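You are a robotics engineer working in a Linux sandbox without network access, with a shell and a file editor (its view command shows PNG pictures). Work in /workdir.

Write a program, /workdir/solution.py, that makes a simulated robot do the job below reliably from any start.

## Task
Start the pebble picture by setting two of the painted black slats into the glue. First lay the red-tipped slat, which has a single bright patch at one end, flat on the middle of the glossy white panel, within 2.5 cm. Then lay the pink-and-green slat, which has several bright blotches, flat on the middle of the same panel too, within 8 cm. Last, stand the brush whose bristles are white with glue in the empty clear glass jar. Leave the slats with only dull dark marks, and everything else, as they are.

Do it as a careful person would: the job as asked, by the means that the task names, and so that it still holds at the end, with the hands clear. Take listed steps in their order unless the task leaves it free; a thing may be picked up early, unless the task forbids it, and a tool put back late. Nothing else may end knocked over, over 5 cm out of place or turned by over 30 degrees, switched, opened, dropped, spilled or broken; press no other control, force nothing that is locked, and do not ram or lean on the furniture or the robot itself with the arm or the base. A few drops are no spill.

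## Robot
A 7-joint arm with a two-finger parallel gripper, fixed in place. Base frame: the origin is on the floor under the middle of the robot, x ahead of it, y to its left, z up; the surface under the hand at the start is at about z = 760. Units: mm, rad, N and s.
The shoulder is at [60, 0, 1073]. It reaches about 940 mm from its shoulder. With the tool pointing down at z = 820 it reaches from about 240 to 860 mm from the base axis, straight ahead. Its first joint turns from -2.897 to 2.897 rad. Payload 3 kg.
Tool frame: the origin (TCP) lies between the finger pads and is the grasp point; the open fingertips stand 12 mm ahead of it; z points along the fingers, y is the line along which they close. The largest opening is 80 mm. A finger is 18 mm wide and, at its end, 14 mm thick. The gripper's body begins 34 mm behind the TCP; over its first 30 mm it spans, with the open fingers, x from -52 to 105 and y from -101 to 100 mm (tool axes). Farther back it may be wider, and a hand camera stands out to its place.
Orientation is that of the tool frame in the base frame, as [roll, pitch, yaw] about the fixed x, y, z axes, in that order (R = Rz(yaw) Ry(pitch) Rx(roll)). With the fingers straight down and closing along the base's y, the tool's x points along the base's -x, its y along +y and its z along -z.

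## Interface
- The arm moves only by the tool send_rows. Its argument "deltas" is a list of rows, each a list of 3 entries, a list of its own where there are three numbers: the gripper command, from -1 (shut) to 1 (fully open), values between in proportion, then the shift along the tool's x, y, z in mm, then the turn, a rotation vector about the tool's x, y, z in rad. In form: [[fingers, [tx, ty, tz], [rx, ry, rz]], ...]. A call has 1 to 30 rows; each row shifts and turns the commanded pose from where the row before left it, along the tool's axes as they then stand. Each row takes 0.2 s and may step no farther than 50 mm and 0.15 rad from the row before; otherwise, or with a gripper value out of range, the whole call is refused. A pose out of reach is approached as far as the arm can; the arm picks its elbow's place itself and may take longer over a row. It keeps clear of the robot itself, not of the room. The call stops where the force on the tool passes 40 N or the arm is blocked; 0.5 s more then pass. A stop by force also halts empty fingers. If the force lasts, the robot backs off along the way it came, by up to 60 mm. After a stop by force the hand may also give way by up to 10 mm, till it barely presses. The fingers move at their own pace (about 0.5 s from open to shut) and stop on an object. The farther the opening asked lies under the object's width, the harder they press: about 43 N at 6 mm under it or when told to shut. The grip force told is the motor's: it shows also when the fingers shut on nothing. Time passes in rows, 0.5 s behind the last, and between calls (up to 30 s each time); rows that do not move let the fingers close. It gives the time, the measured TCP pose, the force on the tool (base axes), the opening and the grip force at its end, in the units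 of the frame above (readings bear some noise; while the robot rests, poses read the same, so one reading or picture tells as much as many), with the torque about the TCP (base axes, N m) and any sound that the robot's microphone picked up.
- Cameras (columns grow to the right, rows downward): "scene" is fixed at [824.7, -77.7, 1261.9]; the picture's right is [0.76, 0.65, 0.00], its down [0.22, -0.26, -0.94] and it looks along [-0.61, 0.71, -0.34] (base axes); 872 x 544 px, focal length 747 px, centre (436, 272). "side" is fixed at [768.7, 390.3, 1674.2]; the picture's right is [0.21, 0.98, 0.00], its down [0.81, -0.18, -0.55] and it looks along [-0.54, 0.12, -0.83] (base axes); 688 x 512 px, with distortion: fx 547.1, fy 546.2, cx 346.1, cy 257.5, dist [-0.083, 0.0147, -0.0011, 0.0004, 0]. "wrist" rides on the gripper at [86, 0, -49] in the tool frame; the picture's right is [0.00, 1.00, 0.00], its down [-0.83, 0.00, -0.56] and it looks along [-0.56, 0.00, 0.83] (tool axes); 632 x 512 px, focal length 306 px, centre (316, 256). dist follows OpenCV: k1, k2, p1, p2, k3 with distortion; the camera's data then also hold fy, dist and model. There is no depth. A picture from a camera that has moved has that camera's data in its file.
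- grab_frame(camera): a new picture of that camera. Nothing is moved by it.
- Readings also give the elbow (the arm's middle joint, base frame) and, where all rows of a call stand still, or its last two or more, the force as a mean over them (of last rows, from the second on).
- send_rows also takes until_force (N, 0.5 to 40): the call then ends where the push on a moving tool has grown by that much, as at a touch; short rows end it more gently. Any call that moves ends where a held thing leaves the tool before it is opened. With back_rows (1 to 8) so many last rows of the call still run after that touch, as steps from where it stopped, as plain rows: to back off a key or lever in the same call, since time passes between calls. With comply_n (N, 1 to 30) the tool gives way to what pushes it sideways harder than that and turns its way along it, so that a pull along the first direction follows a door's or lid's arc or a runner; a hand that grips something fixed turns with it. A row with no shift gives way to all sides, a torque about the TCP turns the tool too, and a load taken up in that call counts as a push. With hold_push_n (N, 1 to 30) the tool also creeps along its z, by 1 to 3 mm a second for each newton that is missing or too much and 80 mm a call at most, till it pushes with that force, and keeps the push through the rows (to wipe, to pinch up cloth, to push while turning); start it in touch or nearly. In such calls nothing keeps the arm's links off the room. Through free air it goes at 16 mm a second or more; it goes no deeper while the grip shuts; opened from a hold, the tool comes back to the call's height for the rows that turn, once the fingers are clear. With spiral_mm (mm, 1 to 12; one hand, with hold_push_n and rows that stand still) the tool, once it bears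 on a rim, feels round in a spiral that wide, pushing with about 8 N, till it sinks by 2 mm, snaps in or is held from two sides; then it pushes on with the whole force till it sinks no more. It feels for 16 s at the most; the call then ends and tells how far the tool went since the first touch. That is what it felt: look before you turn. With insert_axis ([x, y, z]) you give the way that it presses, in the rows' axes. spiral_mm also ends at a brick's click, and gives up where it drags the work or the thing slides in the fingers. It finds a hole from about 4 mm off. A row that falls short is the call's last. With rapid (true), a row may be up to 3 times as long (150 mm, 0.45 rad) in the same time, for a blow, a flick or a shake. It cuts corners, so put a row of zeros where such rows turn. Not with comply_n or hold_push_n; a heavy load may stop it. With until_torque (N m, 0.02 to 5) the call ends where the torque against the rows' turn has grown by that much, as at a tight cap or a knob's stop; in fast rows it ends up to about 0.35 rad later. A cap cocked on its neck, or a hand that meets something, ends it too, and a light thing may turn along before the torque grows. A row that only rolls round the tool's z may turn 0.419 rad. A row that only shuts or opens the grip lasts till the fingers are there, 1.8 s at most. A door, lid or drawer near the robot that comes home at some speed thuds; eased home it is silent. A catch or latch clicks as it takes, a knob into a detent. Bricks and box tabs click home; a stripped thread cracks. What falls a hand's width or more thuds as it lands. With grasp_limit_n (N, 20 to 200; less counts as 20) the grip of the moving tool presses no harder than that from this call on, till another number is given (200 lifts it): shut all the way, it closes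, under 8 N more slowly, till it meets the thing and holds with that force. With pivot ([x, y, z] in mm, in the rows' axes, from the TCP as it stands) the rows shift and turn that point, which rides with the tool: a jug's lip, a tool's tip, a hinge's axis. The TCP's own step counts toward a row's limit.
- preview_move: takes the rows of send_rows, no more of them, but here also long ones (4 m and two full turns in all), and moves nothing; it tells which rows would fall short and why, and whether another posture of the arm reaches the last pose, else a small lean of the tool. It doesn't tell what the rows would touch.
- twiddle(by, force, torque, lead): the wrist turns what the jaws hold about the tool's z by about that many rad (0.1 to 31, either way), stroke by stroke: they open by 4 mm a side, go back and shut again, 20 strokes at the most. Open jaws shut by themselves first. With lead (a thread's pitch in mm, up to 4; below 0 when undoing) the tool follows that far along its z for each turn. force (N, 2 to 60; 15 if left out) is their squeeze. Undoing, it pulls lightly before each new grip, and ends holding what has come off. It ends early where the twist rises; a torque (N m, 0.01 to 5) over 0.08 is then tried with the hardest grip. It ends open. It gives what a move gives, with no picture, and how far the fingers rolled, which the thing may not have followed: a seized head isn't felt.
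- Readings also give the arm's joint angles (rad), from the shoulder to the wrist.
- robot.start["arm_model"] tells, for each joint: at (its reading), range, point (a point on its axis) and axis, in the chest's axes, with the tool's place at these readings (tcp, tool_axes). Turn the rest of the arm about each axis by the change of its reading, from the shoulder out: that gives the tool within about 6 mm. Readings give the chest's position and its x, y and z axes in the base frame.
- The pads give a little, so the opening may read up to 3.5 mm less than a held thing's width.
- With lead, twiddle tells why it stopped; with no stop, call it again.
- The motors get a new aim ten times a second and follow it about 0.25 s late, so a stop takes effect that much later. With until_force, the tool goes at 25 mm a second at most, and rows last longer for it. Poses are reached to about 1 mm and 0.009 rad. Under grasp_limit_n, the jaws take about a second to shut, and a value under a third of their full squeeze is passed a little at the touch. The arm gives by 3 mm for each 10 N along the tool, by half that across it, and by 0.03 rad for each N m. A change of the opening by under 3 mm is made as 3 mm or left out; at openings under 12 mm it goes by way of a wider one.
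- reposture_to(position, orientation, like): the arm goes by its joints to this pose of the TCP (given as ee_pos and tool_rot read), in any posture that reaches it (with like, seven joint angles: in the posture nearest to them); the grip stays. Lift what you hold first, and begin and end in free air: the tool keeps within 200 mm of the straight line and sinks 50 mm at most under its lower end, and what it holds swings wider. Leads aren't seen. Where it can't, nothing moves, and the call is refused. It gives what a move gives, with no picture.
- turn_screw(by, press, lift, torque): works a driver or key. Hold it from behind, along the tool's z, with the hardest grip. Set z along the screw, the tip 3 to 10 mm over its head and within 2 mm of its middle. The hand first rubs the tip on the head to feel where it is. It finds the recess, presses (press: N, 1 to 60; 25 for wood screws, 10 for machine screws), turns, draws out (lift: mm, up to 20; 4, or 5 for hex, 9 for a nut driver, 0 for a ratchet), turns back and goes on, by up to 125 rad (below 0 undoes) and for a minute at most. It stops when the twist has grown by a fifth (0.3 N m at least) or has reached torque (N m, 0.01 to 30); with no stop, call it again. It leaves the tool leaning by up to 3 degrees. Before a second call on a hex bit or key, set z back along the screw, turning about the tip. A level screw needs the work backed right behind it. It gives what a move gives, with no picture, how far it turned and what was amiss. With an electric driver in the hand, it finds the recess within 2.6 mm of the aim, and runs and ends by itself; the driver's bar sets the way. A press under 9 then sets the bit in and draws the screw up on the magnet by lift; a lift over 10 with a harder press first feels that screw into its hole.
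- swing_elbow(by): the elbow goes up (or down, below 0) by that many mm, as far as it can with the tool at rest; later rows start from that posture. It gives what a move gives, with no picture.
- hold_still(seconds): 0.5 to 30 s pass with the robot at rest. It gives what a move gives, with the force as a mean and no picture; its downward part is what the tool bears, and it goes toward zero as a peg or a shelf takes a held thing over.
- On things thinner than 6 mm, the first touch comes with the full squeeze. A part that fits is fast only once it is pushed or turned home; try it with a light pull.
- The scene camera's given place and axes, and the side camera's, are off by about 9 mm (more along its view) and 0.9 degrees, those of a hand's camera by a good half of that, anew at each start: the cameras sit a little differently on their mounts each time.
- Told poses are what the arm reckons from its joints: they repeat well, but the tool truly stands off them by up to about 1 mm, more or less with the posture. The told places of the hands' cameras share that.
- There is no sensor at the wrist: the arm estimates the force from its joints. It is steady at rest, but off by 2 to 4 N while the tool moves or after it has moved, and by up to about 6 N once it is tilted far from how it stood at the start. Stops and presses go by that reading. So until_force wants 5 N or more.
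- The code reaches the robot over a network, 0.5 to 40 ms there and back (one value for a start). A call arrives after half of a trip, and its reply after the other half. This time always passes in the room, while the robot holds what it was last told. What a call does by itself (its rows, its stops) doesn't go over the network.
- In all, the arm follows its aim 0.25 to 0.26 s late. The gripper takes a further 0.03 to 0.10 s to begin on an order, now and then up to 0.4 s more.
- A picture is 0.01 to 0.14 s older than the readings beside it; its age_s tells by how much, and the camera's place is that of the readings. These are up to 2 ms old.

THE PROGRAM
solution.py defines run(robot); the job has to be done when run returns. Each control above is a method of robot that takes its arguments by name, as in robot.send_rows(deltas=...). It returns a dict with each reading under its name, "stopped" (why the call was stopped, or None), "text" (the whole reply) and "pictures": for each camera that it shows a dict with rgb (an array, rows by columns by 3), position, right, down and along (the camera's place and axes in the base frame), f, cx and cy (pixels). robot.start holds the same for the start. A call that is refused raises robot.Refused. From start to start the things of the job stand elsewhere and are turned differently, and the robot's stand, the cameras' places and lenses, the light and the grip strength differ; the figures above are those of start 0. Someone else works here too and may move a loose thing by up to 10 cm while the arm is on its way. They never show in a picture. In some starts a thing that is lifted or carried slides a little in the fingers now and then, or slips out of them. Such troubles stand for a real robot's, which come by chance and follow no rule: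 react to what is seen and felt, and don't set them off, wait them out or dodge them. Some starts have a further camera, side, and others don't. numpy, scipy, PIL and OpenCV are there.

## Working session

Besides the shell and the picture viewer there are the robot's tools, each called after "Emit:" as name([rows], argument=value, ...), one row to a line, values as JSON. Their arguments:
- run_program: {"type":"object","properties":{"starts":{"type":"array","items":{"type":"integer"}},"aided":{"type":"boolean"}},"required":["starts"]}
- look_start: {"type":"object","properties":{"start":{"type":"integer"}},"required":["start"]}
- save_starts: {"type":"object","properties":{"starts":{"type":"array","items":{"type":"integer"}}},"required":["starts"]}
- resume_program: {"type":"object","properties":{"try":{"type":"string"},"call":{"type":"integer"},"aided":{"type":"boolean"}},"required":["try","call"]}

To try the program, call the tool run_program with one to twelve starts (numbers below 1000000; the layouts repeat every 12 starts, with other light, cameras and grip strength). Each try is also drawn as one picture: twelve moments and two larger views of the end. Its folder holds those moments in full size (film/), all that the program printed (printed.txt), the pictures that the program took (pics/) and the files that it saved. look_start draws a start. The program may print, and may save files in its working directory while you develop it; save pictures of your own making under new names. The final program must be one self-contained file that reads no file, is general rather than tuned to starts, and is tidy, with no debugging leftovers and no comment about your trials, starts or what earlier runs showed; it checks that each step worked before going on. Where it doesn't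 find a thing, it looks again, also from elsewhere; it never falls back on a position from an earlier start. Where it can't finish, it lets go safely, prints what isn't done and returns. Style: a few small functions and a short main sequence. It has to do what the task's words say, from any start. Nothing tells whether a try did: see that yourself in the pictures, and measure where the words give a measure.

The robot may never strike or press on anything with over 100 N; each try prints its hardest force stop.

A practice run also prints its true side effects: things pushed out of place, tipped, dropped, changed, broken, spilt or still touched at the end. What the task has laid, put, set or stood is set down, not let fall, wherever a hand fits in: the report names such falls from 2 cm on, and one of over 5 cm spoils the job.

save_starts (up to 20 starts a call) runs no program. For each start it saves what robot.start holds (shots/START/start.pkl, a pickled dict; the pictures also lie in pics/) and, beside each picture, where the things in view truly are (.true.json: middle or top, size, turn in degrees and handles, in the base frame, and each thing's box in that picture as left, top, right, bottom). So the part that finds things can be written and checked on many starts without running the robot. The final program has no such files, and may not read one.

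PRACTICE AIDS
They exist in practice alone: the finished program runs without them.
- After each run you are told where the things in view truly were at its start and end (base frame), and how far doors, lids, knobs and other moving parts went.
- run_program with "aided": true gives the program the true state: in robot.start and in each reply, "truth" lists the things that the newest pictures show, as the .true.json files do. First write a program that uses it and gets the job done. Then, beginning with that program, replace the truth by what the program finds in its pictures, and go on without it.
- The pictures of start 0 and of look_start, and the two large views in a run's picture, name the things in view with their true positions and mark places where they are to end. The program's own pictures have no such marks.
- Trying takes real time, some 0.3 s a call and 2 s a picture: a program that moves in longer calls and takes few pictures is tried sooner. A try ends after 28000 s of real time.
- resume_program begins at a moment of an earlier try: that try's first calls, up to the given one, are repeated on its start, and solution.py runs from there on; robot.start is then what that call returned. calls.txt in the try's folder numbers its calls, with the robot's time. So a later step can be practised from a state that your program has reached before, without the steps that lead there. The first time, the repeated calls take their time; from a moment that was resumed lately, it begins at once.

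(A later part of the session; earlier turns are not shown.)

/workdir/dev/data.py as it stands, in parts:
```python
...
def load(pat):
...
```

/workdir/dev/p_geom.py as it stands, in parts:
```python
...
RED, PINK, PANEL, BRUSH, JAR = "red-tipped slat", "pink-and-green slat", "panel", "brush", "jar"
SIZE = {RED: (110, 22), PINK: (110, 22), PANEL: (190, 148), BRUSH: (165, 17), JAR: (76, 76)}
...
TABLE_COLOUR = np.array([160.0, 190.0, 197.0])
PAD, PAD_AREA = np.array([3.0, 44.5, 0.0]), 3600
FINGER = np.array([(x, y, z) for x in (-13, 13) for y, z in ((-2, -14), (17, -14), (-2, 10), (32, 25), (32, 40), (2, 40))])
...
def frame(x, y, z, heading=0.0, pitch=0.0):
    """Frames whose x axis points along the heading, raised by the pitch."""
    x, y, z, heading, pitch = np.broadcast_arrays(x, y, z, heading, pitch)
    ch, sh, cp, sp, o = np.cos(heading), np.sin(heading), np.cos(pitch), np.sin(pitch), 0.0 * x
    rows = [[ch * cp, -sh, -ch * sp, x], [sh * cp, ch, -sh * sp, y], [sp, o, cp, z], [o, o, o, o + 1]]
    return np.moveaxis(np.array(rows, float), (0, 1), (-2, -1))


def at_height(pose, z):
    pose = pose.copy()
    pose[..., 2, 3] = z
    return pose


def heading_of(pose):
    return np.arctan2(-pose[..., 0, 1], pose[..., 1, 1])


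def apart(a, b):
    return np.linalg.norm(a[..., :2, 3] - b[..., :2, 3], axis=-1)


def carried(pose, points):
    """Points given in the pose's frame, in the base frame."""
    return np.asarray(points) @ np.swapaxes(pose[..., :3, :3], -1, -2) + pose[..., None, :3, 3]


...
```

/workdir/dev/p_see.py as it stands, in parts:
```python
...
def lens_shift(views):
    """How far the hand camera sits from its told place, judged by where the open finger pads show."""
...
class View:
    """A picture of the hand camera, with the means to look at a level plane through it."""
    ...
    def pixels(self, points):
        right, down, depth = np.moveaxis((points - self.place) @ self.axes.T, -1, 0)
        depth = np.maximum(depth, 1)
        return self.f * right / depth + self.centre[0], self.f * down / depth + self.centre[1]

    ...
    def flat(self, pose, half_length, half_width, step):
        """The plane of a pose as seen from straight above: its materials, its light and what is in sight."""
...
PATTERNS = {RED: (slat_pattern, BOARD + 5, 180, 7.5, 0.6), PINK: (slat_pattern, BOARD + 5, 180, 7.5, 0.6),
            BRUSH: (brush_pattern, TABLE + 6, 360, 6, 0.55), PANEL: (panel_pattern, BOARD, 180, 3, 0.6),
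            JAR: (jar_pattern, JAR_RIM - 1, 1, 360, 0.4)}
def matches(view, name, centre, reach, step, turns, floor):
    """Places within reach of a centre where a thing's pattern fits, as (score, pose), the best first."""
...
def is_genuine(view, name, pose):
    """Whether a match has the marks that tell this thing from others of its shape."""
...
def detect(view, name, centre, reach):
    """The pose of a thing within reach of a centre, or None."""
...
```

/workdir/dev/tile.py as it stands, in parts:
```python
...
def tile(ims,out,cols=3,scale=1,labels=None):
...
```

```bash
cd /workdir/dev; cat p_job.py p_see.py
```

```text
# ---------------------------------------------------------------- the job

TIP_GAP, TIP_OFFSET, LEAN = 2.0, 16.0, np.radians(22)


def pick(arm, eye, name, make_plan):
    """Hover over the thing, look again, feel down to its support and grip it. Returns the plan."""
    plan = make_plan()
    for _ in range(4):
        if plan is None:
            raise Setback("no way to reach it")
        before = eye.things[name]
        arm.travel(at_height(plan["hand"], HOVER))
        if name not in eye.look():
            raise Setback("it is no longer where it was")
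        if apart(before, eye.things[name]) < 8 and abs(np.sin(heading_of(before) - heading_of(eye.things[name]))) < 0.1:
            break
        plan = make_plan()
    else:
        raise Setback("it does not lie still")
    now = eye.things[name]
    if now[:2, 0] @ before[:2, 0] < 0:
        now = now @ frame(0, 0, 0, np.pi)
    hand = now @ np.linalg.inv(before) @ plan["hand"]
    arm.opening = plan["opening"]
    arm.move(at_height(hand, hand[2, 3] + 20), within=1.5)
    early = arm.touch(hand, 12)
    print('touch', early, arm.reading['ee_pos'], np.round(hand[:3, 3], 1))
    if early is None or early > 5:
        eye.failed_grasps.append(hand)
        raise Setback("the fingers did not come down beside it")
    arm.follow([at_height(arm.pose, arm.pose[2, 3] + (1.2 if name == BRUSH else 2.2))])
    width = arm.fingers(0)
    print('width', width, arm.reading['ee_pos'], arm.reading['force'])
    if not SIZE[name][1] - 8 < width < SIZE[name][1] + 8:
        eye.failed_grasps.append(hand)
        raise Setback("the fingers missed it")
    arm.holding = True
    return plan


def carry_low(arm, eye, end):
    """Carry a flat thing to just over its place, as low as the jar allows."""
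    for z in np.linspace(end[2, 3] + 28, HOVER + 10, 4):
        way = route(at_height(arm.pose, z), at_height(end, z))
        if jar_gap(way, eye.things[JAR]).min() > 25 and apart(way, eye.things[JAR]).min() > 150:
            break
    arm.travel(at_height(end, end[2, 3] + 28), z)


def set_down(arm, end, width):
    """Lower the held thing until it bears on its support, and let go."""
    arm.move(at_height(end, end[2, 3] + 12), within=2.5)
    early = arm.touch(end, 12)
    print('set', early, arm.reading['ee_pos'], np.round(end[:3, 3], 1))
    if early is None:
        raise Setback("nothing was felt under it")
    arm.fingers(width + 8)
    arm.move(at_height(arm.pose, arm.pose[2, 3] + 30))
    arm.opening = 80.0


def slat_is_laid(eye, name):
    return apart(eye.things[name], eye.things[PANEL]) < (21 if name == RED else 75)


def lay_slat(arm, eye, name):
    eye.find(PANEL)
    eye.find(name)
    if slat_is_laid(eye, name):
        return True
    plan = pick(arm, eye, name, lambda: slat_plan(eye, name))
    print({k: (np.round(to_polar(v), 2) if k in ('hand', 'goal') else np.round(v[[0, 0, 2], [3, 0, 0]], 2) if k == 'hold' else round(v, 1)) for k, v in plan.items()})
    end = plan["goal"] @ plan["hold"]
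    carry_low(arm, eye, end)
    eye.look()
    set_down(arm, end, SIZE[name][1])
    return False


def stand_brush(arm, eye):
    eye.find(JAR)
    if eye.brush_in_jar():
        return True
    eye.find(BRUSH)
    direct = brush_plan(eye)
    if direct is None or direct["cost"] > 12:
        plan = pick(arm, eye, BRUSH, lambda: parking_plan(eye))
        print('park', {k: (np.round(to_polar(v), 2) if k in ('hand', 'goal') else np.round(v[[0, 0, 2], [3, 0, 0]], 2) if k == 'hold' else round(v, 1)) for k, v in plan.items()})
        end = plan["goal"] @ plan["hold"]
        carry_low(arm, eye, end)
        set_down(arm, end, SIZE[BRUSH][1])
        return False
    plan = pick(arm, eye, BRUSH, lambda: brush_plan(eye))
    print({k: (np.round(to_polar(v), 2) if k in ('hand', 'goal') else np.round(v[[0, 0, 2], [3, 0, 0]], 2) if k == 'hold' else round(v, 1)) for k, v in plan.items()})
    hold, goal = plan["hold"], plan["goal"]
    arm.rise()
    eye.look()
    level = frame(*eye.things[JAR][:2, 3], JAR_RIM + 55, heading_of(goal)) @ frame(30, 0, 0)
    arm.travel(level @ hold)
    eye.look()
    end = goal @ hold
    over = frame(*eye.things[JAR][:2, 3], JAR_RIM + 20, heading_of(goal), LEAN - np.pi / 2) @ frame(-82.5, 0, -4.5) @ hold
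    arm.rise(over[2, 3] - 40)
    arm.move(over, within=2.5)
    eye.look()
    arm.move(at_height(end, end[2, 3] + 15), step=10)
    early = arm.touch(end, 12)
    print('jar', early, arm.reading['ee_pos'], np.round(end[:3, 3], 1), arm.reading['joint angles'])
    eye.look()
    arm.fingers(45)
    arm.move(arm.pose @ frame(0, 0, 60))
    arm.opening = 80.0
    arm.rise(1000)
    return False


def attempt(arm, step):
    """Repeat a step until it finds its work done."""
    for _ in range(6):
        try:
            if step():
                return True
        except Setback as setback:
            print("Trying again:", setback)
            if arm.pose[2, 3] < 800 and arm.opening < 10:
                arm.fingers(30)
            arm.rise()
            arm.fingers(80)
    return False


def run(robot):
    arm = Arm(robot)
    eye = Eye(arm)
    eye.survey()
    for name, step in ((RED, lambda: lay_slat(arm, eye, RED)), (PINK, lambda: lay_slat(arm, eye, PINK)),
                       (BRUSH, lambda: stand_brush(arm, eye))):
        print(name, attempt(arm, step))


# ---------------------------------------------------------------- pictures

def ramp(value, none, full):
    return np.clip((value - none) / (full - none), 0, 1).astype(np.float32)


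def balanced(rgb):
    """The picture with its colours scaled so that the table top has a standard blue."""
    rgb = cv2.GaussianBlur(rgb.astype(np.float32), (0, 0), 0.7)
    pixels = cv2.blur(rgb, (5, 5))[:340:4, ::4].reshape(-1, 3)
    pixels = pixels[pixels[:, 1] > 0.55 * np.percentile(pixels[:, 1], 90)]
    blueness = (pixels[:, 1] + pixels[:, 2]) / (pixels[:, 0] + 1)
    table = np.median(pixels[blueness > 0.93 * np.percentile(blueness, 93)], 0)
    return rgb * (TABLE_COLOUR / table).astype(np.float32)


def colours(rgb):
    """For each pixel, from 0 to 1, how much it looks like each material."""
    r, g, b = np.moveaxis(rgb + 1, -1, 0)
    brown = ramp((g - b) / (r + 15), 0.06, 0.22) * ramp(r - g, 5, 25)
    return dict(
        brown=brown * ramp(g / r, 0.75, 0.65),
        paint=ramp(g, 115, 60) * (1 - brown),
        bright=ramp(r - g, 68, 92) * ramp(g / r, 0.5, 0.4) * (1 - brown),
        wood=ramp(b / r, 0.86, 0.72) * ramp(g / r, 0.72, 0.8) * ramp(r, 80, 110),
        white=ramp(r, 168, 190) * ramp(b / r, 0.82, 0.9) * ramp(b / r, 1.17, 1.1),
        table=ramp(b / r, 1.1, 1.15) * ramp(b / r, 1.45, 1.35) * ramp(g, 85, 110))


def lens_shift(views):
    """How far the hand camera sits from its told place, judged by where the open finger pads show."""
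    darkest = np.max([view.rgb.mean(-1) for view in views], 0)
    mask = cv2.morphologyEx((darkest < 95).astype(np.uint8), cv2.MORPH_OPEN, np.ones((7, 7), np.uint8))
    _, _, stats, middles = cv2.connectedComponentsWithStats(mask)
    view, rays, pads = views[0], [], carried(views[0].hand, [PAD * (1, side, 1) for side in (-1, 1)])
    for expected in np.transpose(view.pixels(pads)):
        fitting = (np.abs(stats[:, cv2.CC_STAT_AREA] / PAD_AREA - 1) < 0.4)
        misses = np.where(fitting, np.linalg.norm(middles - expected, axis=1), np.inf)
        if misses.min() > 60:
            return None
        rays.append(view.ray(*middles[np.argmin(misses)]))
    across = [np.eye(3) - np.outer(ray, ray) for ray in rays]
    lens = np.linalg.solve(sum(across), across[0] @ pads[0] + across[1] @ pads[1])
    return (lens - view.told_place) @ view.hand[:3, :3]


class View:
    """A picture of the hand camera, with the means to look at a level plane through it."""

    def __init__(self, picture, hand, opening, shift, load=None):
        self.rgb, self.hand = balanced(picture["rgb"]), hand
        self.axes = np.array([picture["right"], picture["down"], picture["along"]])
        self.f, self.centre = picture["f"], np.array([picture["cx"], picture["cy"]]) - 0.5
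        self.told_place = np.array(picture["position"])
        self.place = self.told_place + hand[:3, :3] @ shift
        self.open_sight = np.ones(self.rgb.shape[:2], np.float32)
        fingers = [(FINGER + (0, opening / 2, 0)) * (1, side, 1) for side in (-1, 1)]
        for corners in fingers + ([] if load is None else [load]):
            outline = cv2.convexHull(np.transpose(self.pixels(carried(hand, corners))).astype(np.int32).copy())
            cv2.fillConvexPoly(self.open_sight, outline, 0)

    def pixels(self, points):
        right, down, depth = np.moveaxis((points - self.place) @ self.axes.T, -1, 0)
        depth = np.maximum(depth, 1)
        return self.f * right / depth + self.centre[0], self.f * down / depth + self.centre[1]

    def ray(self, column, row):
        ray = np.r_[((column, row) - self.centre) / self.f, 1] @ self.axes
        return ray / np.linalg.norm(ray)

    def sample(self, layer, points):
        """Values of a picture-sized layer at a 2-d array of points; zero outside the picture."""
        return cv2.remap(layer, *(np.float32(c) for c in self.pixels(points)), cv2.INTER_LINEAR)

    def flat(self, pose, half_length, half_width, step):
        """The plane of a pose as seen from straight above: its materials, its light and what is in sight."""
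        x, y = np.meshgrid(np.arange(-half_length, half_length + 0.01, step),
                           np.arange(-half_width, half_width + 0.01, step))
        points = carried(pose, np.stack([x, y, 0 * x], -1))
        blur = 0.4 * step * self.f / abs(self.place[2] - pose[2, 3])
        rgb = self.sample(cv2.GaussianBlur(self.rgb, (0, 0), blur), points)
        seen = np.float32(self.sample(self.open_sight, points) > 0.99)
        layers = {name: layer * seen for name, layer in colours(rgb).items()}
        grey, well_seen = rgb.mean(-1) + 1, ndimage.minimum_filter(seen, int(10 / step) | 1)
        smooth = cv2.GaussianBlur(grey, (0, 0), 4 / step)
        filled = ndimage.grey_closing(grey, int(12 / step) | 1)
        return dict(layers, seen=seen, grey=grey, x=x, y=y,
                    relief=np.clip((grey / smooth - 1) / 0.035, -1, 1) * well_seen,
                    line=ramp(grey / filled, 0.93, 0.7) * seen)


# ---------------------------------------------------------------- finding things

def zone(distance, low, high):
    """Weights that sum to one where a distance lies between two bounds."""
    weights = ramp(distance, low - 1, low + 1) * ramp(distance, high + 1, high - 1)
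    return weights / weights.sum()


def box(x, y, left, right, half_width):
    return np.maximum(np.maximum(left - x, x - right), np.abs(y) - half_width)


def slat_pattern(x, y):
    edge = box(x, y, -55, 55, 11)
    ends = np.where(np.abs(y) < 10, edge, 99)
    return {"paint": 0.75 * (zone(edge, -99, -1) - zone(edge, 1, 6)) + 0.25 * (zone(ends, -9, -1) - zone(
        np.where(np.abs(x) > 50, ends, 99), 1, 7))}


def brush_pattern(x, y):
    handle, head = box(x, y, -82, 33, 7.5 + 2.5 * ramp(x, 0, 15)), box(x, y, 34, 81, 11)
    return {"wood": 0.8 * (zone(handle, -99, -1) - zone(handle, 1.5, 9)) - 0.5 * zone(head, -99, 0),
            "white": 0.1 * zone(head, -99, -2),
            "relief": 0.1 * (zone(head, -4, -1) - zone(np.where(x > 38, head, 99), 1.5, 4))}


def panel_pattern(x, y):
    edge = box(x, y, -94, 94, 73.5)
    return {"relief": 0.4 * (zone(edge, -4.5, -1) - zone(edge, 1, 4.5)), "white": 0.2 * zone(edge, -99, -3)}


def jar_pattern(x, y):
    radius = np.hypot(x, y)
    return {"line": zone(radius, 34.5, 37.5) - 0.5 * zone(radius, 40, 45) - 0.3 * zone(radius, -9, 31)}


# For each thing: its pattern, the height where it is seen, the range and step of its turn, the least score.
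PATTERNS = {RED: (slat_pattern, BOARD + 5, 180, 7.5, 0.6), PINK: (slat_pattern, BOARD + 5, 180, 7.5, 0.6),
            BRUSH: (brush_pattern, TABLE + 6, 360, 6, 0.55), PANEL: (panel_pattern, BOARD, 180, 3, 0.6),
            JAR: (jar_pattern, JAR_RIM - 1, 1, 360, 0.4)}


def matches(view, name, centre, reach, step, turns, floor):
    """Places within reach of a centre where a thing's pattern fits, as (score, pose), the best first."""
    pattern, height = PATTERNS[name][:2]
    half = step * np.ceil((np.hypot(*SIZE[name]) / 2 + 10) / step)
    reach = step * np.ceil(reach / step)
    layers = view.flat(frame(*centre, height), reach + half, reach + half, step)
    x, y = np.meshgrid(*[np.arange(-half, half + 0.01, step, dtype=np.float32)] * 2)
    scores = []
    for turn in turns:
        weights = pattern(x * np.cos(turn) + y * np.sin(turn), y * np.cos(turn) - x * np.sin(turn))
        scores.append(sum(cv2.matchTemplate(layers[k], w, cv2.TM_CCORR) for k, w in weights.items()))
    score, best_turn = np.max(scores, 0), np.argmax(scores, 0)
    peaks = np.argwhere((score > floor) & (score == ndimage.maximum_filter(score, int(30 / step) | 1)))
    found = [(score[j, i], frame(centre[0] + i * step - reach, centre[1] + j * step - reach, height,
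                                 turns[best_turn[j, i]])) for j, i in peaks]
    return sorted(found, key=lambda match: -match[0])


def is_genuine(view, name, pose):
    """Whether a match has the marks that tell this thing from others of its shape."""
    length, width = SIZE[name]
    inside = view.flat(pose, length / 2 - 3, width / 2 - 3, 1.0)
    seen = inside["seen"] > 0
    if name == JAR:
        middle = seen & (np.hypot(inside["x"], inside["y"]) < 30)
        return middle.sum() > 600 and (inside["table"] + inside["white"] + inside["wood"])[middle].mean() > 0.5
    if name == PANEL:
        return seen.mean() > 0.7 and np.median(inside["grey"][seen]) > 180
    if seen.mean() < 0.95:
        return False
    if name == BRUSH:
        bristles = inside["x"] > 58
        return inside["wood"][bristles].mean() < 0.1 and inside["white"][bristles].mean() > 0.3
    bright = inside["bright"]
    at_one_end = abs(np.sum(bright * inside["x"])) > 22 * bright.sum()
    return bright.mean() > 0.05 and at_one_end == (name == RED)


def detect(view, name, centre, reach):
    """The pose of a thing within reach of a centre, or None."""
    span, spacing, least = PATTERNS[name][2:]
    for _, rough in matches(view, name, centre, reach, 2.5, np.radians(np.arange(0, span, spacing)), least - 0.15)[:8]:
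        turns = heading_of(rough) + np.radians(np.linspace(-spacing, spacing, 15) if span > 1 else [0])
        for _, pose in matches(view, name, rough[:2, 3], 6, 0.8, turns, least)[:1]:
            if is_genuine(view, name, pose):
                return at_height(pose, TABLE if name in (BRUSH, JAR) else BOARD)
    return None
```

```bash
cd /workdir/dev; cat h_aided.py h_trace.py data.py cal.py tile.py tr.sh; ls /workdir /workdir/runs; nproc
```

```text
import pickle
NAMES={'red-tipped slat':RED,'pink-and-green slat':PINK,'glued panel':PANEL,'glue brush':BRUSH,'rinsing jar':JAR}
class Eye:
    def __init__(s,arm):
        s.arm=arm;s.things={};s.failed_grasps=[];s.log=[];s.raw={};s.take(arm.robot.start)
    def take(s,r):
        seen=set()
        for t in r['truth']:
            n=NAMES.get(t['name'])
            if n is None or (n==PANEL and 'top' not in t): continue
            c=t.get('centre',t.get('top'));y=np.radians(t['yaw'])+(0 if n==BRUSH else np.pi/2)
            z=BOARD if n==PANEL else TABLE if n in(BRUSH,JAR) else t['foot_top_z'][0]
            if n in s.raw and np.abs(np.subtract(s.raw[n].get('centre',s.raw[n].get('top')),c)).max()>1.5:
                rel=np.linalg.inv(s.arm.pose)@np.r_[c,1]
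                print('   TRUTH',s.arm.reading['clock'],n,c,t['yaw'],t.get('tilt'),t.get('foot_top_z'),'in hand' if s.arm.holding else '',np.round(rel[:3],1))
            s.raw[n]=t;s.things[n]=frame(c[0],c[1],z,y);seen.add(n)
        return seen
    def look(s):
        g=s.arm.robot.grab_frame(camera='wrist');g['holding']=s.arm.holding
        seen=s.take(g);g['known']=dict(s.raw);g['pose']=s.arm.pose;g['opening']=s.arm.reading['gripper_width'];pickle.dump(g,open('views.pkl','ab'))
        return seen
    def view(s,b,r,z):
        rc=min(r,700);c=from_polar([b,rc,z,0,LENS_TILT+0.8*np.arctan2(r-rc,z-TABLE)])
        s.arm.travel(c@frame(*-LENS));return s.look()
    def survey(s):
        b=to_polar(s.arm.pose)[0];m=to_polar(s.things[PANEL])[0]
        m+=(b*7)%.55-.275
        for a,r,t in sorted([(m-.55,560,8),(m,560,8),(m+.55,560,8),(m-.27,480,-10)],key=lambda a:a[0]*np.sign(m-b)):
            s.arm.travel(from_polar([min(a,1.9),r,1200,0,LENS_TILT+np.radians(t)])@frame(*-LENS));s.look()
    def find(s,n):
        p=to_polar(s.things[n]);s.view(p[0],p[1],1100)
    def clutter(s,P): return np.zeros(P.shape[:-1],bool)
    def brush_in_jar(s): return apart(s.things[BRUSH],s.things[JAR])<45


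_run=run
class _Spy:
    def __init__(s,r): s.r=r;s.start=r.start;s.n=0;s.f=open('trace.txt','w')
    def __getattr__(s,k):
        def call(**a):
            g=getattr(s.r,k)(**a);s.n+=1
            if 'ee_pos' in g: print(s.n,k,len(a.get('deltas',[])),g['clock'],g['ee_pos'],'w',g['gripper_width'],'F',g['force'],'q',np.round(g['joint angles'],2).tolist(),g['stopped'] or '',g.get('sound',''),[l for l in g['text'].split('\n') if 'heard' in l or 'sound' in l or 'short' in l] or '',file=s.f,flush=True)
            else: print(s.n,k,a.get('camera'),file=s.f,flush=True)
            return g
        return call
def run(robot):
    import builtins,time
    spy=_Spy(robot);real=builtins.print;t=time.process_time()
    def p(*a,**k):
        if 'file' in k: real(*a,**k)
        else: real('##',*a,file=spy.f,flush=True)
    globals()['print']=p
    try: _run(spy)
    except Exception:
        import traceback;real(traceback.format_exc()[-400:]);p(traceback.format_exc())
    p('cpu',round(time.process_time()-t,1))
import pickle,glob,json,numpy as np
def load(pat):
    for f in sorted(glob.glob(pat+'/views.pkl')):
        L=[]
        with open(f,'rb') as h:
            while True:
                try: g=pickle.load(h)
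                except EOFError: break
                L+=g if isinstance(g,list) else [g]
        yield f.split('/')[1],L
import sys;sys.path[:0]=['.','dev']
from data import *;from tile import tile
exec(open('dev/p_geom.py').read()+open('dev/p_see.py').read())
ims=[]
for name,L in load('runs/007*'):
    V=[View(g['pictures']['wrist'],g['pose'],g['opening'],np.zeros(3)) for g in L[:3]]
    d=np.max([v.rgb.mean(-1) for v in V],0)
    mask=cv2.morphologyEx((d<95).astype(np.uint8),cv2.MORPH_OPEN,np.ones((7,7),np.uint8))
    _,_,st,mid=cv2.connectedComponentsWithStats(mask)
    s=lens_shift(V);print(name,st[1:,4],mid[1:].round(1).tolist(),None if s is None else s.round(1),((V[0].told_place-V[0].hand[:3,3])@V[0].hand[:3,:3]).round(1))
    v=View(L[0]['pictures']['wrist'],L[0]['pose'],80,s if s is not None else np.zeros(3))
    im=np.dstack([d]*3);im[mask>0,0]=200;im[v.open_sight==0,2]+=60;ims.append(im[320:])
tile(ims,'/tmp/a.png',4,.6)
import numpy as np,cv2,sys
from PIL import Image
def tile(ims,out,cols=3,scale=1,labels=None):
    ims=[np.ascontiguousarray(np.dstack([i]*3) if i.ndim==2 else i) for i in ims]
    ims=[cv2.resize(np.clip(i,0,255).astype(np.uint8),None,fx=scale,fy=scale,interpolation=cv2.INTER_AREA if scale<1 else cv2.INTER_CUBIC) for i in ims]
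    H=max(i.shape[0] for i in ims);W=max(i.shape[1] for i in ims)
    rows=(len(ims)+cols-1)//cols
    S=np.zeros((H*rows,W*cols,3),np.uint8)
    for k,im in enumerate(ims):
        if labels: cv2.putText(im,str(labels[k]),(3,14),0,.5,(255,0,255),1)
        S[k//cols*H:k//cols*H+im.shape[0],k%cols*W:k%cols*W+im.shape[1]]=im
    Image.fromarray(S).save(out)
if __name__=='__main__':
    tile([np.array(Image.open(f).convert('RGB')) for f in sys.argv[3:]],'/tmp/a.png',int(sys.argv[1]),float(sys.argv[2]),[f[-22:] for f in sys.argv[3:]])
#!/bin/bash
# compact view of a trace
sed -E 's/the force on the tool changed.*//;s/; the commanded.*//;s/np.float64//g;s/array//g;s/send_rows//;s/  +/ /g' "$@"
/workdir:
dev
pics
runs
sheet.py
shots
solution.py
start0

/workdir/runs:
002_start0
003_start1
003_start11
003_start2
004_start1
004_start11
005_start1
006_start11
006_start23
007_start24
007_start26
007_start27
007_start28
007_start29
007_start30
007_start31
007_start32
007_start33
007_start34
2
```

```bash
cd /workdir; cat > dev/ev.py <<'E'
import sys,time;sys.path[:0]=['.','dev']
from data import *;from tile import tile
exec(open('dev/p_geom.py').read()+open('dev/p_see.py').read())
def truth(t,n):
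    c=t.get('centre',t.get('top'));y=np.radians(t['yaw'])+(0 if n==BRUSH else np.pi/2)
    return frame(c[0],c[1],c[2],y)
if __name__=='__main__':
  for name,L in load(sys.argv[1]):
    V=[View(g['pictures']['wrist'],g['pose'],g['opening'],np.zeros(3)) for g in L[:4]]
    for i,(g,v) in enumerate(zip(L[:4],V)):
        s=''
        for n in (RED,PINK,PANEL,BRUSH,JAR):
            T=truth(g['known'][n],n)
            c,r=v.pixels(np.array([*T[:2,3],PATTERNS[n][1]]))
            vis=30<c<600 and 30<r<480
            t0=time.time();d=detect(v,n,v.place[:2],420);t1=time.time()-t0
            if d is None: s+=f' | {n[:4]} '+('MISS(%d,%d)'%(c,r) if vis else '-')
            else:
                e=(d[:3,3]-T[:3,3])*[1,1,0]@v.hand[:3,:3]
                a=np.degrees((heading_of(d)-heading_of(T)+np.pi/2)%np.pi-np.pi/2)
                s+=f' | {n[:4]} {e[0]:.0f},{e[1]:.0f},{a if n!=JAR else 0:.0f}'
        print(name[4:],i,s,round(t1,2))
E
python dev/ev.py 'runs/007*'
```

```text
start24 0  | red- - | pink - | pane - | brus -3,-9,0 | jar MISS(46,406) 0.06
start24 1  | red- -7,-6,-0 | pink - | pane - | brus - | jar -4,-5,0 0.04
start24 2  | red- -2,-4,-0 | pink -1,-7,1 | pane -1,-2,0 | brus -0,3,1 | jar MISS(308,326) 0.07
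start24 3  | red- 2,2,-0 | pink 1,1,2 | pane 3,3,0 | brus - | jar 4,7,0 0.04
start26 0  | red- 5,-10,-0 | pink - | pane 6,-7,-0 | brus 5,-5,-0 | jar 7,-3,0 0.04
start26 1  | red- - | pink MISS(111,36) | pane - | brus - | jar MISS(316,189) 0.04
start26 2  | red- 4,-5,-0 | pink 5,-4,-0 | pane 5,-4,-1 | brus 6,-3,-2 | jar MISS(438,379) 0.04
start26 3  | red- 3,-0,-0 | pink 4,-2,-0 | pane - | brus - | jar - 0.03
start27 0  | red- 3,-3,-0 | pink 2,-1,2 | pane MISS(543,156) | brus MISS(478,339) | jar - 0.03
start27 1  | red- 2,-0,-0 | pink 2,-0,0 | pane 4,-0,0 | brus 1,2,0 | jar MISS(448,358) 0.09
start27 2  | red- - | pink - | pane - | brus -0,-1,0 | jar 1,1,0 0.04
start27 3  | red- - | pink - | pane - | brus MISS(58,395) | jar 0,2,0 0.04
start28 0  | red- -4,8,1 | pink -4,5,-1 | pane -3,11,-0 | brus MISS(597,164) | jar MISS(586,389) 0.04
start28 1  | red- -3,-0,-0 | pink -2,-1,0 | pane -3,1,-0 | brus -5,3,-0 | jar MISS(317,311) 0.09
start28 2  | red- - | pink - | pane MISS(43,77) | brus - | jar -5,-2,0 0.04
start28 3  | red- - | pink - | pane - | brus - | jar 1,-8,0 0.04
start29 0  | red- 6,-20,-0 | pink 7,-22,0 | pane 3,-17,-0 | brus 5,-11,-1 | jar 8,-5,0 0.04
start29 1  | red- - | pink -2,-16,0 | pane - | brus MISS(431,33) | jar 4,-0,0 0.05
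start29 2  | red- 4,-10,-0 | pink 4,-9,0 | pane 4,-9,0 | brus 7,-7,-1 | jar - 0.04
start29 3  | red- 5,-7,-0 | pink 5,-8,0 | pane - | brus - | jar - 0.04
start30 0  | red- - | pink - | pane -6,-1,1 | brus -3,-2,1 | jar 0,2,0 0.04
start30 1  | red- -7,2,-0 | pink -8,3,1 | pane - | brus -5,2,1 | jar -2,6,0 0.04
start30 2  | red- -5,2,1 | pink -4,1,1 | pane -3,3,0 | brus 0,3,1 | jar - 0.06
start30 3  | red- -1,6,2 | pink -2,4,1 | pane 1,8,1 | brus - | jar - 0.03
start31 0  | red- -4,1,-0 | pink - | pane -4,0,-0 | brus -4,1,-1 | jar -3,3,0 0.04
start31 1  | red- - | pink -10,-1,0 | pane - | brus - | jar -4,6,0 0.04
start31 2  | red- -5,2,-0 | pink -5,0,0 | pane -4,2,-0 | brus -3,4,-0 | jar - 0.04
start31 3  | red- -3,4,1 | pink -3,4,1 | pane - | brus - | jar - 0.03
start32 0  | red- - | pink - | pane -0,-3,0 | brus 1,-2,1 | jar - 0.09
start32 1  | red- -5,1,-0 | pink - | pane - | brus 2,-1,1 | jar -1,-4,0 0.04
start32 2  | red- -1,-1,-0 | pink 0,-1,1 | pane 0,-3,0 | brus 1,-4,-0 | jar MISS(119,447) 0.03
start32 3  | red- 0,-4,-0 | pink 2,-4,-0 | pane - | brus - | jar 0,-1,0 0.04
start33 0  | red- -2,-1,-0 | pink -1,-2,1 | pane - | brus MISS(597,396) | jar - 0.04
start33 1  | red- 1,-5,-0 | pink 1,-4,1 | pane -1,-7,-1 | brus -1,-1,-0 | jar 2,-2,0 0.04
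start33 2  | red- 3,-7,-1 | pink 3,-7,-0 | pane - | brus -2,-5,-0 | jar 2,-6,0 0.04
start33 3  | red- - | pink - | pane 4,-9,-1 | brus MISS(163,318) | jar MISS(133,475) 0.06
start34 0  | red- 4,-4,-0 | pink 5,0,-0 | pane MISS(542,253) | brus - | jar MISS(451,465) 0.05
start34 1  | red- 4,5,-0 | pink 3,7,-0 | pane MISS(279,196) | brus 4,-2,-0 | jar 0,4,0 0.04
start34 2  | red- 6,5,-2 | pink - | pane MISS(131,56) | brus MISS(278,38) | jar 3,3,0 0.04
start34 3  | red- - | pink - | pane - | brus 4,5,1 | jar - 0.12
```

```bash
cd /workdir; cat > dev/fit.py <<'E'
import sys,time;sys.path[:0]=['.','dev']
from ev import *
rows=[]
for name,L in load('runs/007*'):
    obs=[]
    print(name,{k:v for k,v in L[0]['pictures']['wrist'].items() if k not in('rgb','position','right','down','along')},end=' ')
    V=[]
    for g in L:
        if g['holding']: continue
        v=View(g['pictures']['wrist'],g['pose'],g['opening'],np.zeros(3));V.append(v)
        for n in (RED,PINK,PANEL,BRUSH,JAR):
            if n not in g['known']: continue
            t=g['known'][n];T=truth(t,n)
            if n in(RED,PINK) and abs(T[2,3]-772)>1.5 or n==BRUSH and T[2,3]>770: continue
            d=detect(v,n,T[:2,3],30)
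            if d is None: continue
            p=np.array([*d[:2,3],PATTERNS[n][1]]);px=np.array(v.pixels(p))
            obs.append((v,px,np.array([*T[:2,3],PATTERNS[n][1]]),n))
    def res(x):
        out=[]
        for v,px,P,n in obs:
            H=v.hand[:3,:3];ray=H@Rotation.from_rotvec(x[3:]/1000).as_matrix()@H.T@v.ray(*px);o=v.told_place+H@x[:3]
            q=o+ray*(P[2]-o[2])/ray[2];out.append((q-P)[:2])
        return np.ravel(out)
    r=optimize.least_squares(res,np.zeros(6),loss='soft_l1')
    print(len(obs),r.x.round(1),'rms',np.sqrt(np.mean(r.fun**2)).round(2),np.abs(r.fun).max().round(1))
    # pads
    d=np.max([v.rgb.mean(-1) for v in V[:4]],0)
    mask=cv2.morphologyEx((d<95).astype(np.uint8),cv2.MORPH_OPEN,np.ones((7,7),np.uint8))
    _,_,st,mid=cv2.connectedComponentsWithStats(mask)
    v=V[0];H=v.hand[:3,:3];o=(v.told_place-v.hand[:3,3])@H+r.x[:3]
    rays=[Rotation.from_rotvec(r.x[3:]/1000).as_matrix()@H.T@v.ray(*m) for m,s in zip(mid[1:],st[1:]) if s[4]>2000]
    rows.append((o,sorted(rays,key=lambda a:a[1]),st[1:,4],r.x))
    e=np.reshape(r.fun,(-1,2))
    print('   ',{n[:4]:np.abs(e[[o[3]==n for o in obs]]).max().round(1) for n in set(o[3] for o in obs)})
def res(p):
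    out=[]
    for o,rays,_,_ in rows:
        for s,ray in zip((-1,1),rays):
            d=np.array([p[0],s*p[1],p[2]])-o;out.append(d-ray*(d@ray))
    return np.ravel(out)
r=optimize.least_squares(res,[0,44,0]);print(r.x,np.reshape(r.fun,(-1,6)).round(1))
pickle.dump(rows,open('/tmp/rows.pkl','wb'))
E
python dev/fit.py
```

```text
007_start24 {'f': 306.3, 'cx': 316.0, 'cy': 256.0, 'age_s': 0.022} 60 [  5.1  -0.4   7.6   1.    3.6 -10.5] rms 0.97 4.3
    {'red-': np.float64(2.4), 'jar': np.float64(4.3), 'pane': np.float64(2.2), 'pink': np.float64(1.9), 'brus': np.float64(1.6)}
007_start26 {'f': 306.3, 'cx': 316.0, 'cy': 256.0, 'age_s': 0.044} 65 [0.8 0.  7.1 9.1 8.  0.2] rms 1.19 9.3
    {'red-': np.float64(3.1), 'jar': np.float64(1.5), 'pane': np.float64(1.5), 'pink': np.float64(9.3), 'brus': np.float64(2.1)}
007_start27 {'f': 306.3, 'cx': 316.0, 'cy': 256.0, 'age_s': 0.1} 48 [ 2.2 -4.6 -1.7  6.7 11.6 -5.6] rms 1.01 2.6
    {'red-': np.float64(2.6), 'jar': np.float64(1.8), 'pane': np.float64(2.0), 'pink': np.float64(2.5), 'brus': np.float64(2.6)}
007_start28 {'f': 306.3, 'cx': 316.0, 'cy': 256.0, 'age_s': 0.093} 44 [  4.2   0.9   8.7 -10.6  -7.1   4.1] rms 0.94 5.3
    {'red-': np.float64(2.3), 'jar': np.float64(5.3), 'pane': np.float64(1.3), 'pink': np.float64(1.2), 'brus': np.float64(1.9)}
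007_start29 {'f': 306.3, 'cx': 316.0, 'cy': 256.0, 'age_s': 0.017} 49 [ 0.5  5.  11.5 10.9  5.6 -4.6] rms 0.99 3.7
    {'red-': np.float64(1.4), 'jar': np.float64(3.7), 'pane': np.float64(1.7), 'pink': np.float64(2.3), 'brus': np.float64(1.7)}
007_start30 {'f': 306.3, 'cx': 316.0, 'cy': 256.0, 'age_s': 0.102} 47 [  5.5   1.9   1.6 -13.6  -1.4  -7.4] rms 0.74 2.1
    {'red-': np.float64(1.7), 'jar': np.float64(1.8), 'pane': np.float64(1.5), 'pink': np.float64(1.5), 'brus': np.float64(2.1)}
007_start31 {'f': 306.3, 'cx': 316.0, 'cy': 256.0, 'age_s': 0.048} 52 [  0.1  -0.7   1.4  -2.8 -12.6  -0.6] rms 0.89 4.5
    {'red-': np.float64(2.0), 'jar': np.float64(3.2), 'pane': np.float64(0.7), 'pink': np.float64(4.5), 'brus': np.float64(1.3)}
007_start32 {'f': 306.3, 'cx': 316.0, 'cy': 256.0, 'age_s': 0.04} 73 [ 0.6 -0.9 -2.5  4.4  5.9 -5.3] rms 3.5 21.2
    {'red-': np.float64(6.5), 'jar': np.float64(1.9), 'pane': np.float64(21.2), 'pink': np.float64(2.0), 'brus': np.float64(1.7)}
007_start33 {'f': 306.3, 'cx': 316.0, 'cy': 256.0, 'age_s': 0.09} 43 [ 0.5  6.6  2.6  1.2 -1.7 12. ] rms 1.11 3.6
    {'red-': np.float64(2.6), 'jar': np.float64(2.6), 'pane': np.float64(3.6), 'pink': np.float64(3.0), 'brus': np.float64(2.6)}
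007_start34 {'f': 306.3, 'cx': 316.0, 'cy': 256.0, 'age_s': 0.044} 58 [-7.7 -5.6 -6.6  8.8  3.1 -8.8] rms 0.82 3.4
    {'pink': np.float64(2.7), 'brus': np.float64(1.4), 'jar': np.float64(2.3), 'red-': np.float64(3.4)}
[ 1.12649246 44.6864559  -1.70101113] [[ 0.1 -0.5  0.2 -0.2 -0.2  0.2]
 [-0.2  0.1  0.2 -0.  -0.   0. ]
 [-1.1  0.4  1.4 -2.  -1.8  1.5]
 [ 0.1  0.4 -0.4  0.4  0.8 -0.1]
 [-0.2 -0.7  0.8 -0.5 -0.4  0.5]
 [ 0.1  1.2 -1.2  1.1  1.4 -0.8]
 [ 0.3  0.4 -0.8  0.6  0.6 -0.5]
 [ 0.   0.1 -0.2 -0.1 -0.7 -0.5]
 [ 0.7 -0.4 -0.7  0.3 -0.8 -1. ]
 [-0.5  0.6  0.3  1.   2.8  1.2]]
```

```bash
cd /workdir; sed -i 's/PAD, PAD_AREA = np.array(\[3.0, 44.5, 0.0\]), 3600/PAD, PAD_AREA = np.array([1.1, 44.7, -1.7]), 3800/' dev/p_geom.py; cat > dev/miss.py <<'E'
import sys,time;sys.path[:0]=['.','dev']
from ev import *
ims=[];lab=[]
for name,L in load('runs/007*'):
    V=[View(g['pictures']['wrist'],g['pose'],g['opening'],np.zeros(3)) for g in L[:4]]
    s=lens_shift(V)
    for i,g in enumerate(L):
        if g['holding']: continue
        v=View(g['pictures']['wrist'],g['pose'],g['opening'],s)
        for n in sys.argv[1:]:
            n=globals()[n]
            if n not in g['known']: continue
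            T=truth(g['known'][n],n);P=at_height(T,PATTERNS[n][1])
            F=v.flat(P,SIZE[n][0]/2,SIZE[n][1]/2,2)
            if F['seen'].mean()<(.95 if n!=PANEL else .8): continue
            d=detect(v,n,T[:2,3],30)
            if d is None:
                m=matches(v,n,T[:2,3],12,1,heading_of(T)+np.radians(np.arange(-3,4)),0)
                c,r=v.pixels(P[:3,3]);h=int(SIZE[n][0]*.8*v.f/((P[:3,3]-v.place)@v.axes[2]))
                im=cv2.getRectSubPix(v.rgb,(2*h,2*h),(float(c),float(r)))
                ims.append(cv2.resize(im,(200,200)));lab.append(f'{name[9:]}.{i} {m[0][0]:.2f} {is_genuine(v,n,m[0][1]):d}' if m else 'none')
print(len(ims));tile(ims[:48],'/tmp/a.png',8,1,lab)
E
python dev/miss.py JAR
```

```text
0Traceback (most recent call last):
  File "/workdir/dev/miss.py", line 22, in <module>
    print(len(ims));tile(ims[:48],'/tmp/a.png',8,1,lab)
                    ~~~~^^^^^^^^^^^^^^^^^^^^^^^^^^^^^^^
  File "/workdir/dev/tile.py", line 6, in tile
    H=max(i.shape[0] for i in ims);W=max(i.shape[1] for i in ims)
ValueError: max() iterable argument is empty
```

View /tmp/a.png

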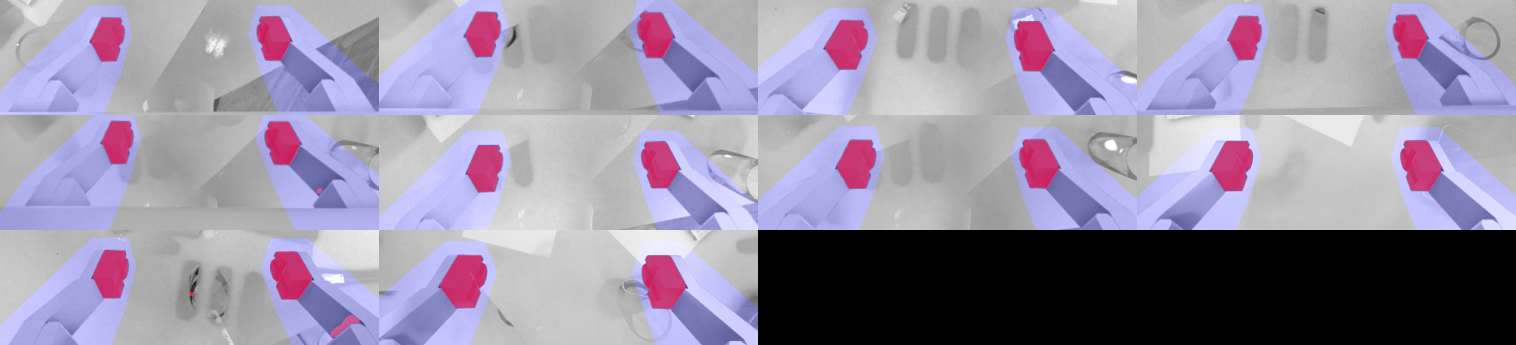

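```bash
cd /workdir; sed -i 's/d=detect(v,n,T\[:2,3\],30)/d=detect(v,n,v.place[:2],420) if i<4 else detect(v,n,T[:2,3]+[13.3,7.1],60)\n            if d is not None and apart(d,T)>15: print("FALSE",name,i,n,apart(d,T));d=None/; s/tile(ims\[:48\]/ims and tile(ims[:48]/' dev/miss.py; python dev/miss.py JAR PANEL BRUSH RED PINK
```

```text
50
```

View /tmp/a.png

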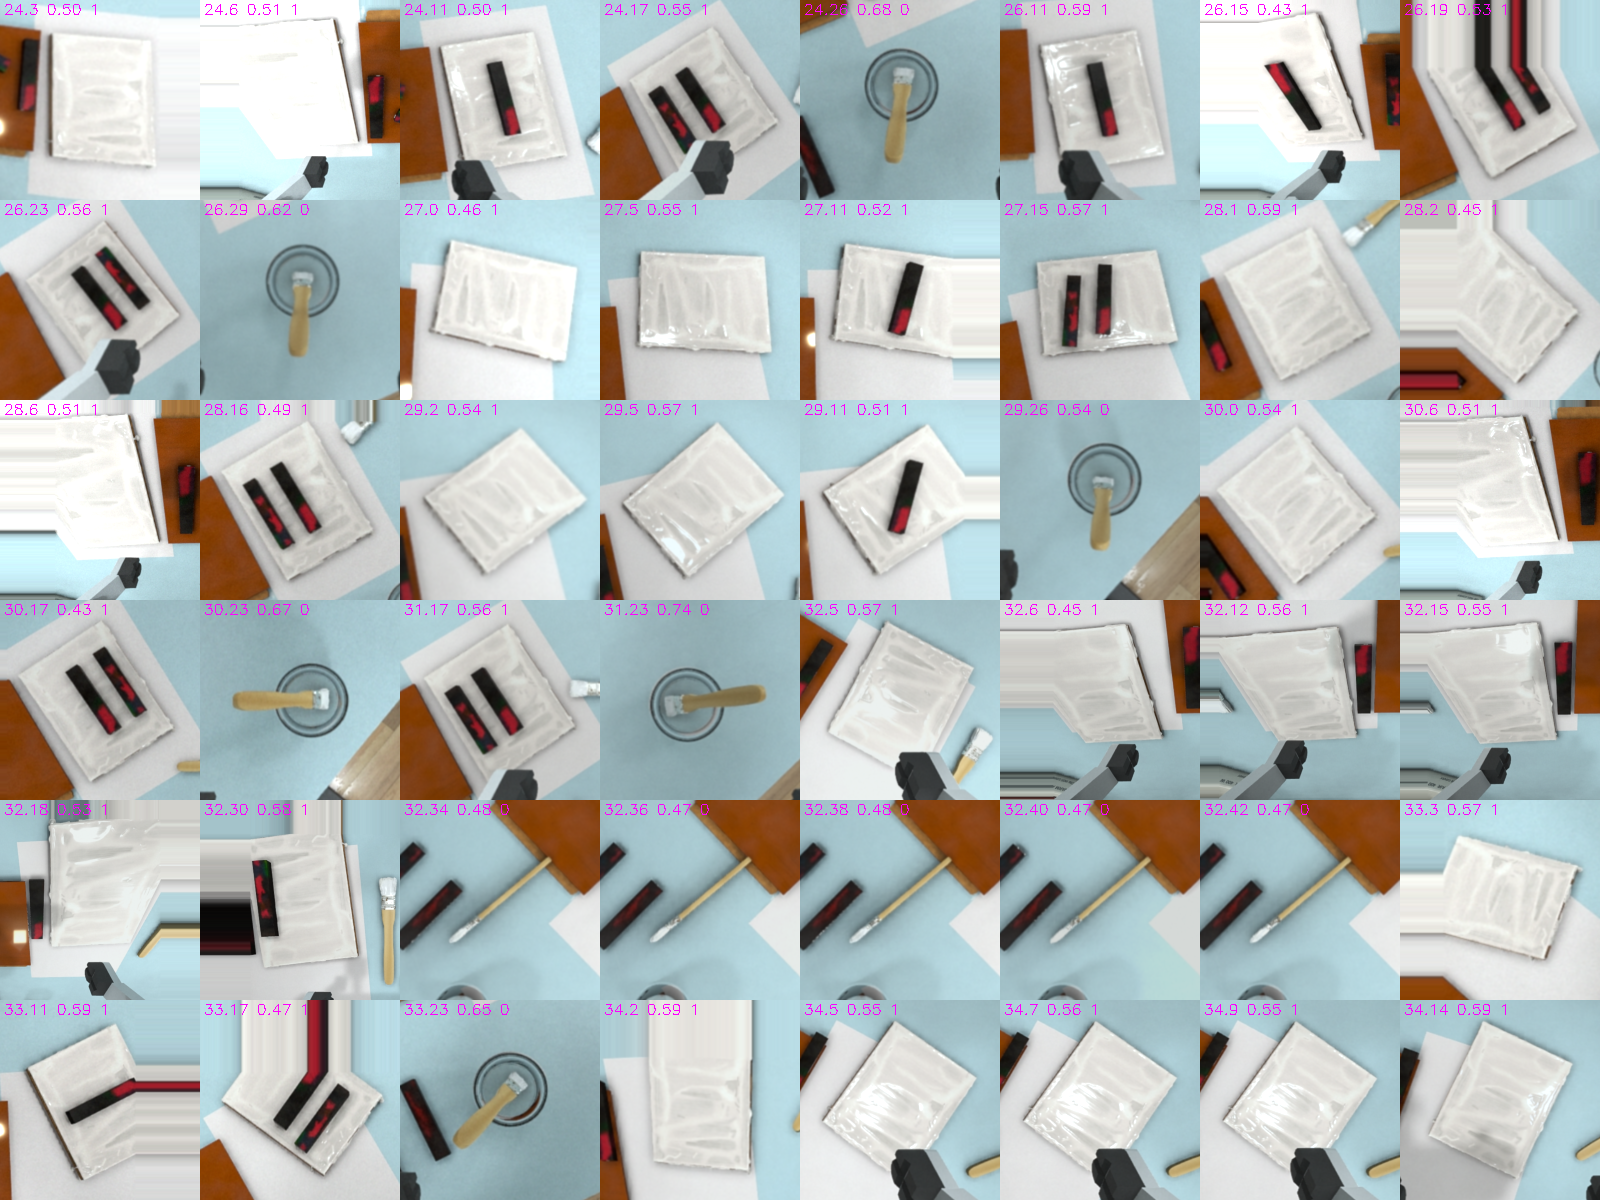

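```bash
cd /workdir; cat > dev/dist.py <<'E'
import sys,time;sys.path[:0]=['.','dev']
from ev import *
pat=sys.argv[1]
for n in sys.argv[2:]:
  n=globals()[n];good=[];bad=[];ims=[];lab=[]
  span,spacing,least=PATTERNS[n][2:]
  for name,L in load(pat):
    V=[View(g['pictures']['wrist'],g['pose'],g['opening'],np.zeros(3)) for g in L[:4]]
    s=lens_shift(V)
    for i,g in enumerate(L):
        if g['holding'] or n not in g['known']: continue
        v=View(g['pictures']['wrist'],g['pose'],g['opening'],s)
        T=truth(g['known'][n],n)
        vis=v.flat(at_height(T,PATTERNS[n][1]),SIZE[n][0]/2,SIZE[n][1]/2,2)['seen'].mean()
        for s0,rough in matches(v,n,v.place[:2],380,2.5,np.radians(np.arange(0,span,spacing)),least-.3)[:8]:
            turns=heading_of(rough)+np.radians(np.linspace(-spacing,spacing,15) if span>1 else [0])
            for s1,p in matches(v,n,rough[:2,3],6,.8,turns,0)[:1]:
                ok=is_genuine(v,n,p)
                if apart(p,T)<10: good.append((s0,s1,ok,vis,apart(p,T)))
                elif ok:
                    c,r=v.pixels(p[:3,3]);h=int(SIZE[n][0]*.8*v.f/((p[:3,3]-v.place)@v.axes[2]))
                    im=v.rgb.copy();cv2.polylines(im,[np.transpose(v.pixels(carried(p,np.array([(1,1,0),(1,-1,0),(-1,-1,0),(-1,1,0)])*[*SIZE[n],0]/2))).astype(np.int32).copy()],True,(0,255,0))
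                    bad.append((s0,s1,f'{name[9:]}.{i} {s1:.2f} v{vis:.1f}',cv2.resize(cv2.getRectSubPix(im,(2*h,2*h),(float(c),float(r))),(200,200))))
  G=np.array(good,float);F=G[G[:,3]>.97]
  print(n,len(G),len(F),'coarse',np.percentile(F[:,0],[0,5,20,50]).round(2),'fine',np.percentile(F[:,1],[0,5,20,50]).round(2),'genuine',F[:,2].mean().round(2),'err',np.percentile(G[G[:,2]>0,4],[50,90,100]).round(1))
  bad.sort(key=lambda b:-b[1]);print(' false',[round(float(b[1]),2) for b in bad[:12]])
  if bad: tile([b[3] for b in bad[:16]],f'/tmp/{n[:3]}.png',8,1,[b[2] for b in bad[:16]])
E
time python dev/dist.py 'runs/007*' JAR PANEL BRUSH RED PINK; cd /tmp; python -c "
from PIL import Image;import numpy as np,os
I=[np.array(Image.open(f'/tmp/{n}.png'))[:400] for n in ('jar','pan','bru','red','pin') if os.path.exists(f'/tmp/{n}.png')]
I=[np.pad(i,((0,0),(0,1600-i.shape[1]),(0,0))) for i in I]
Image.fromarray(np.vstack(I)).save('/tmp/a.png')"
```

```text
Still running in the background as job /tmp/bash_jobs.1000/fb3a7eb7cbe1 (pid 1921).
```

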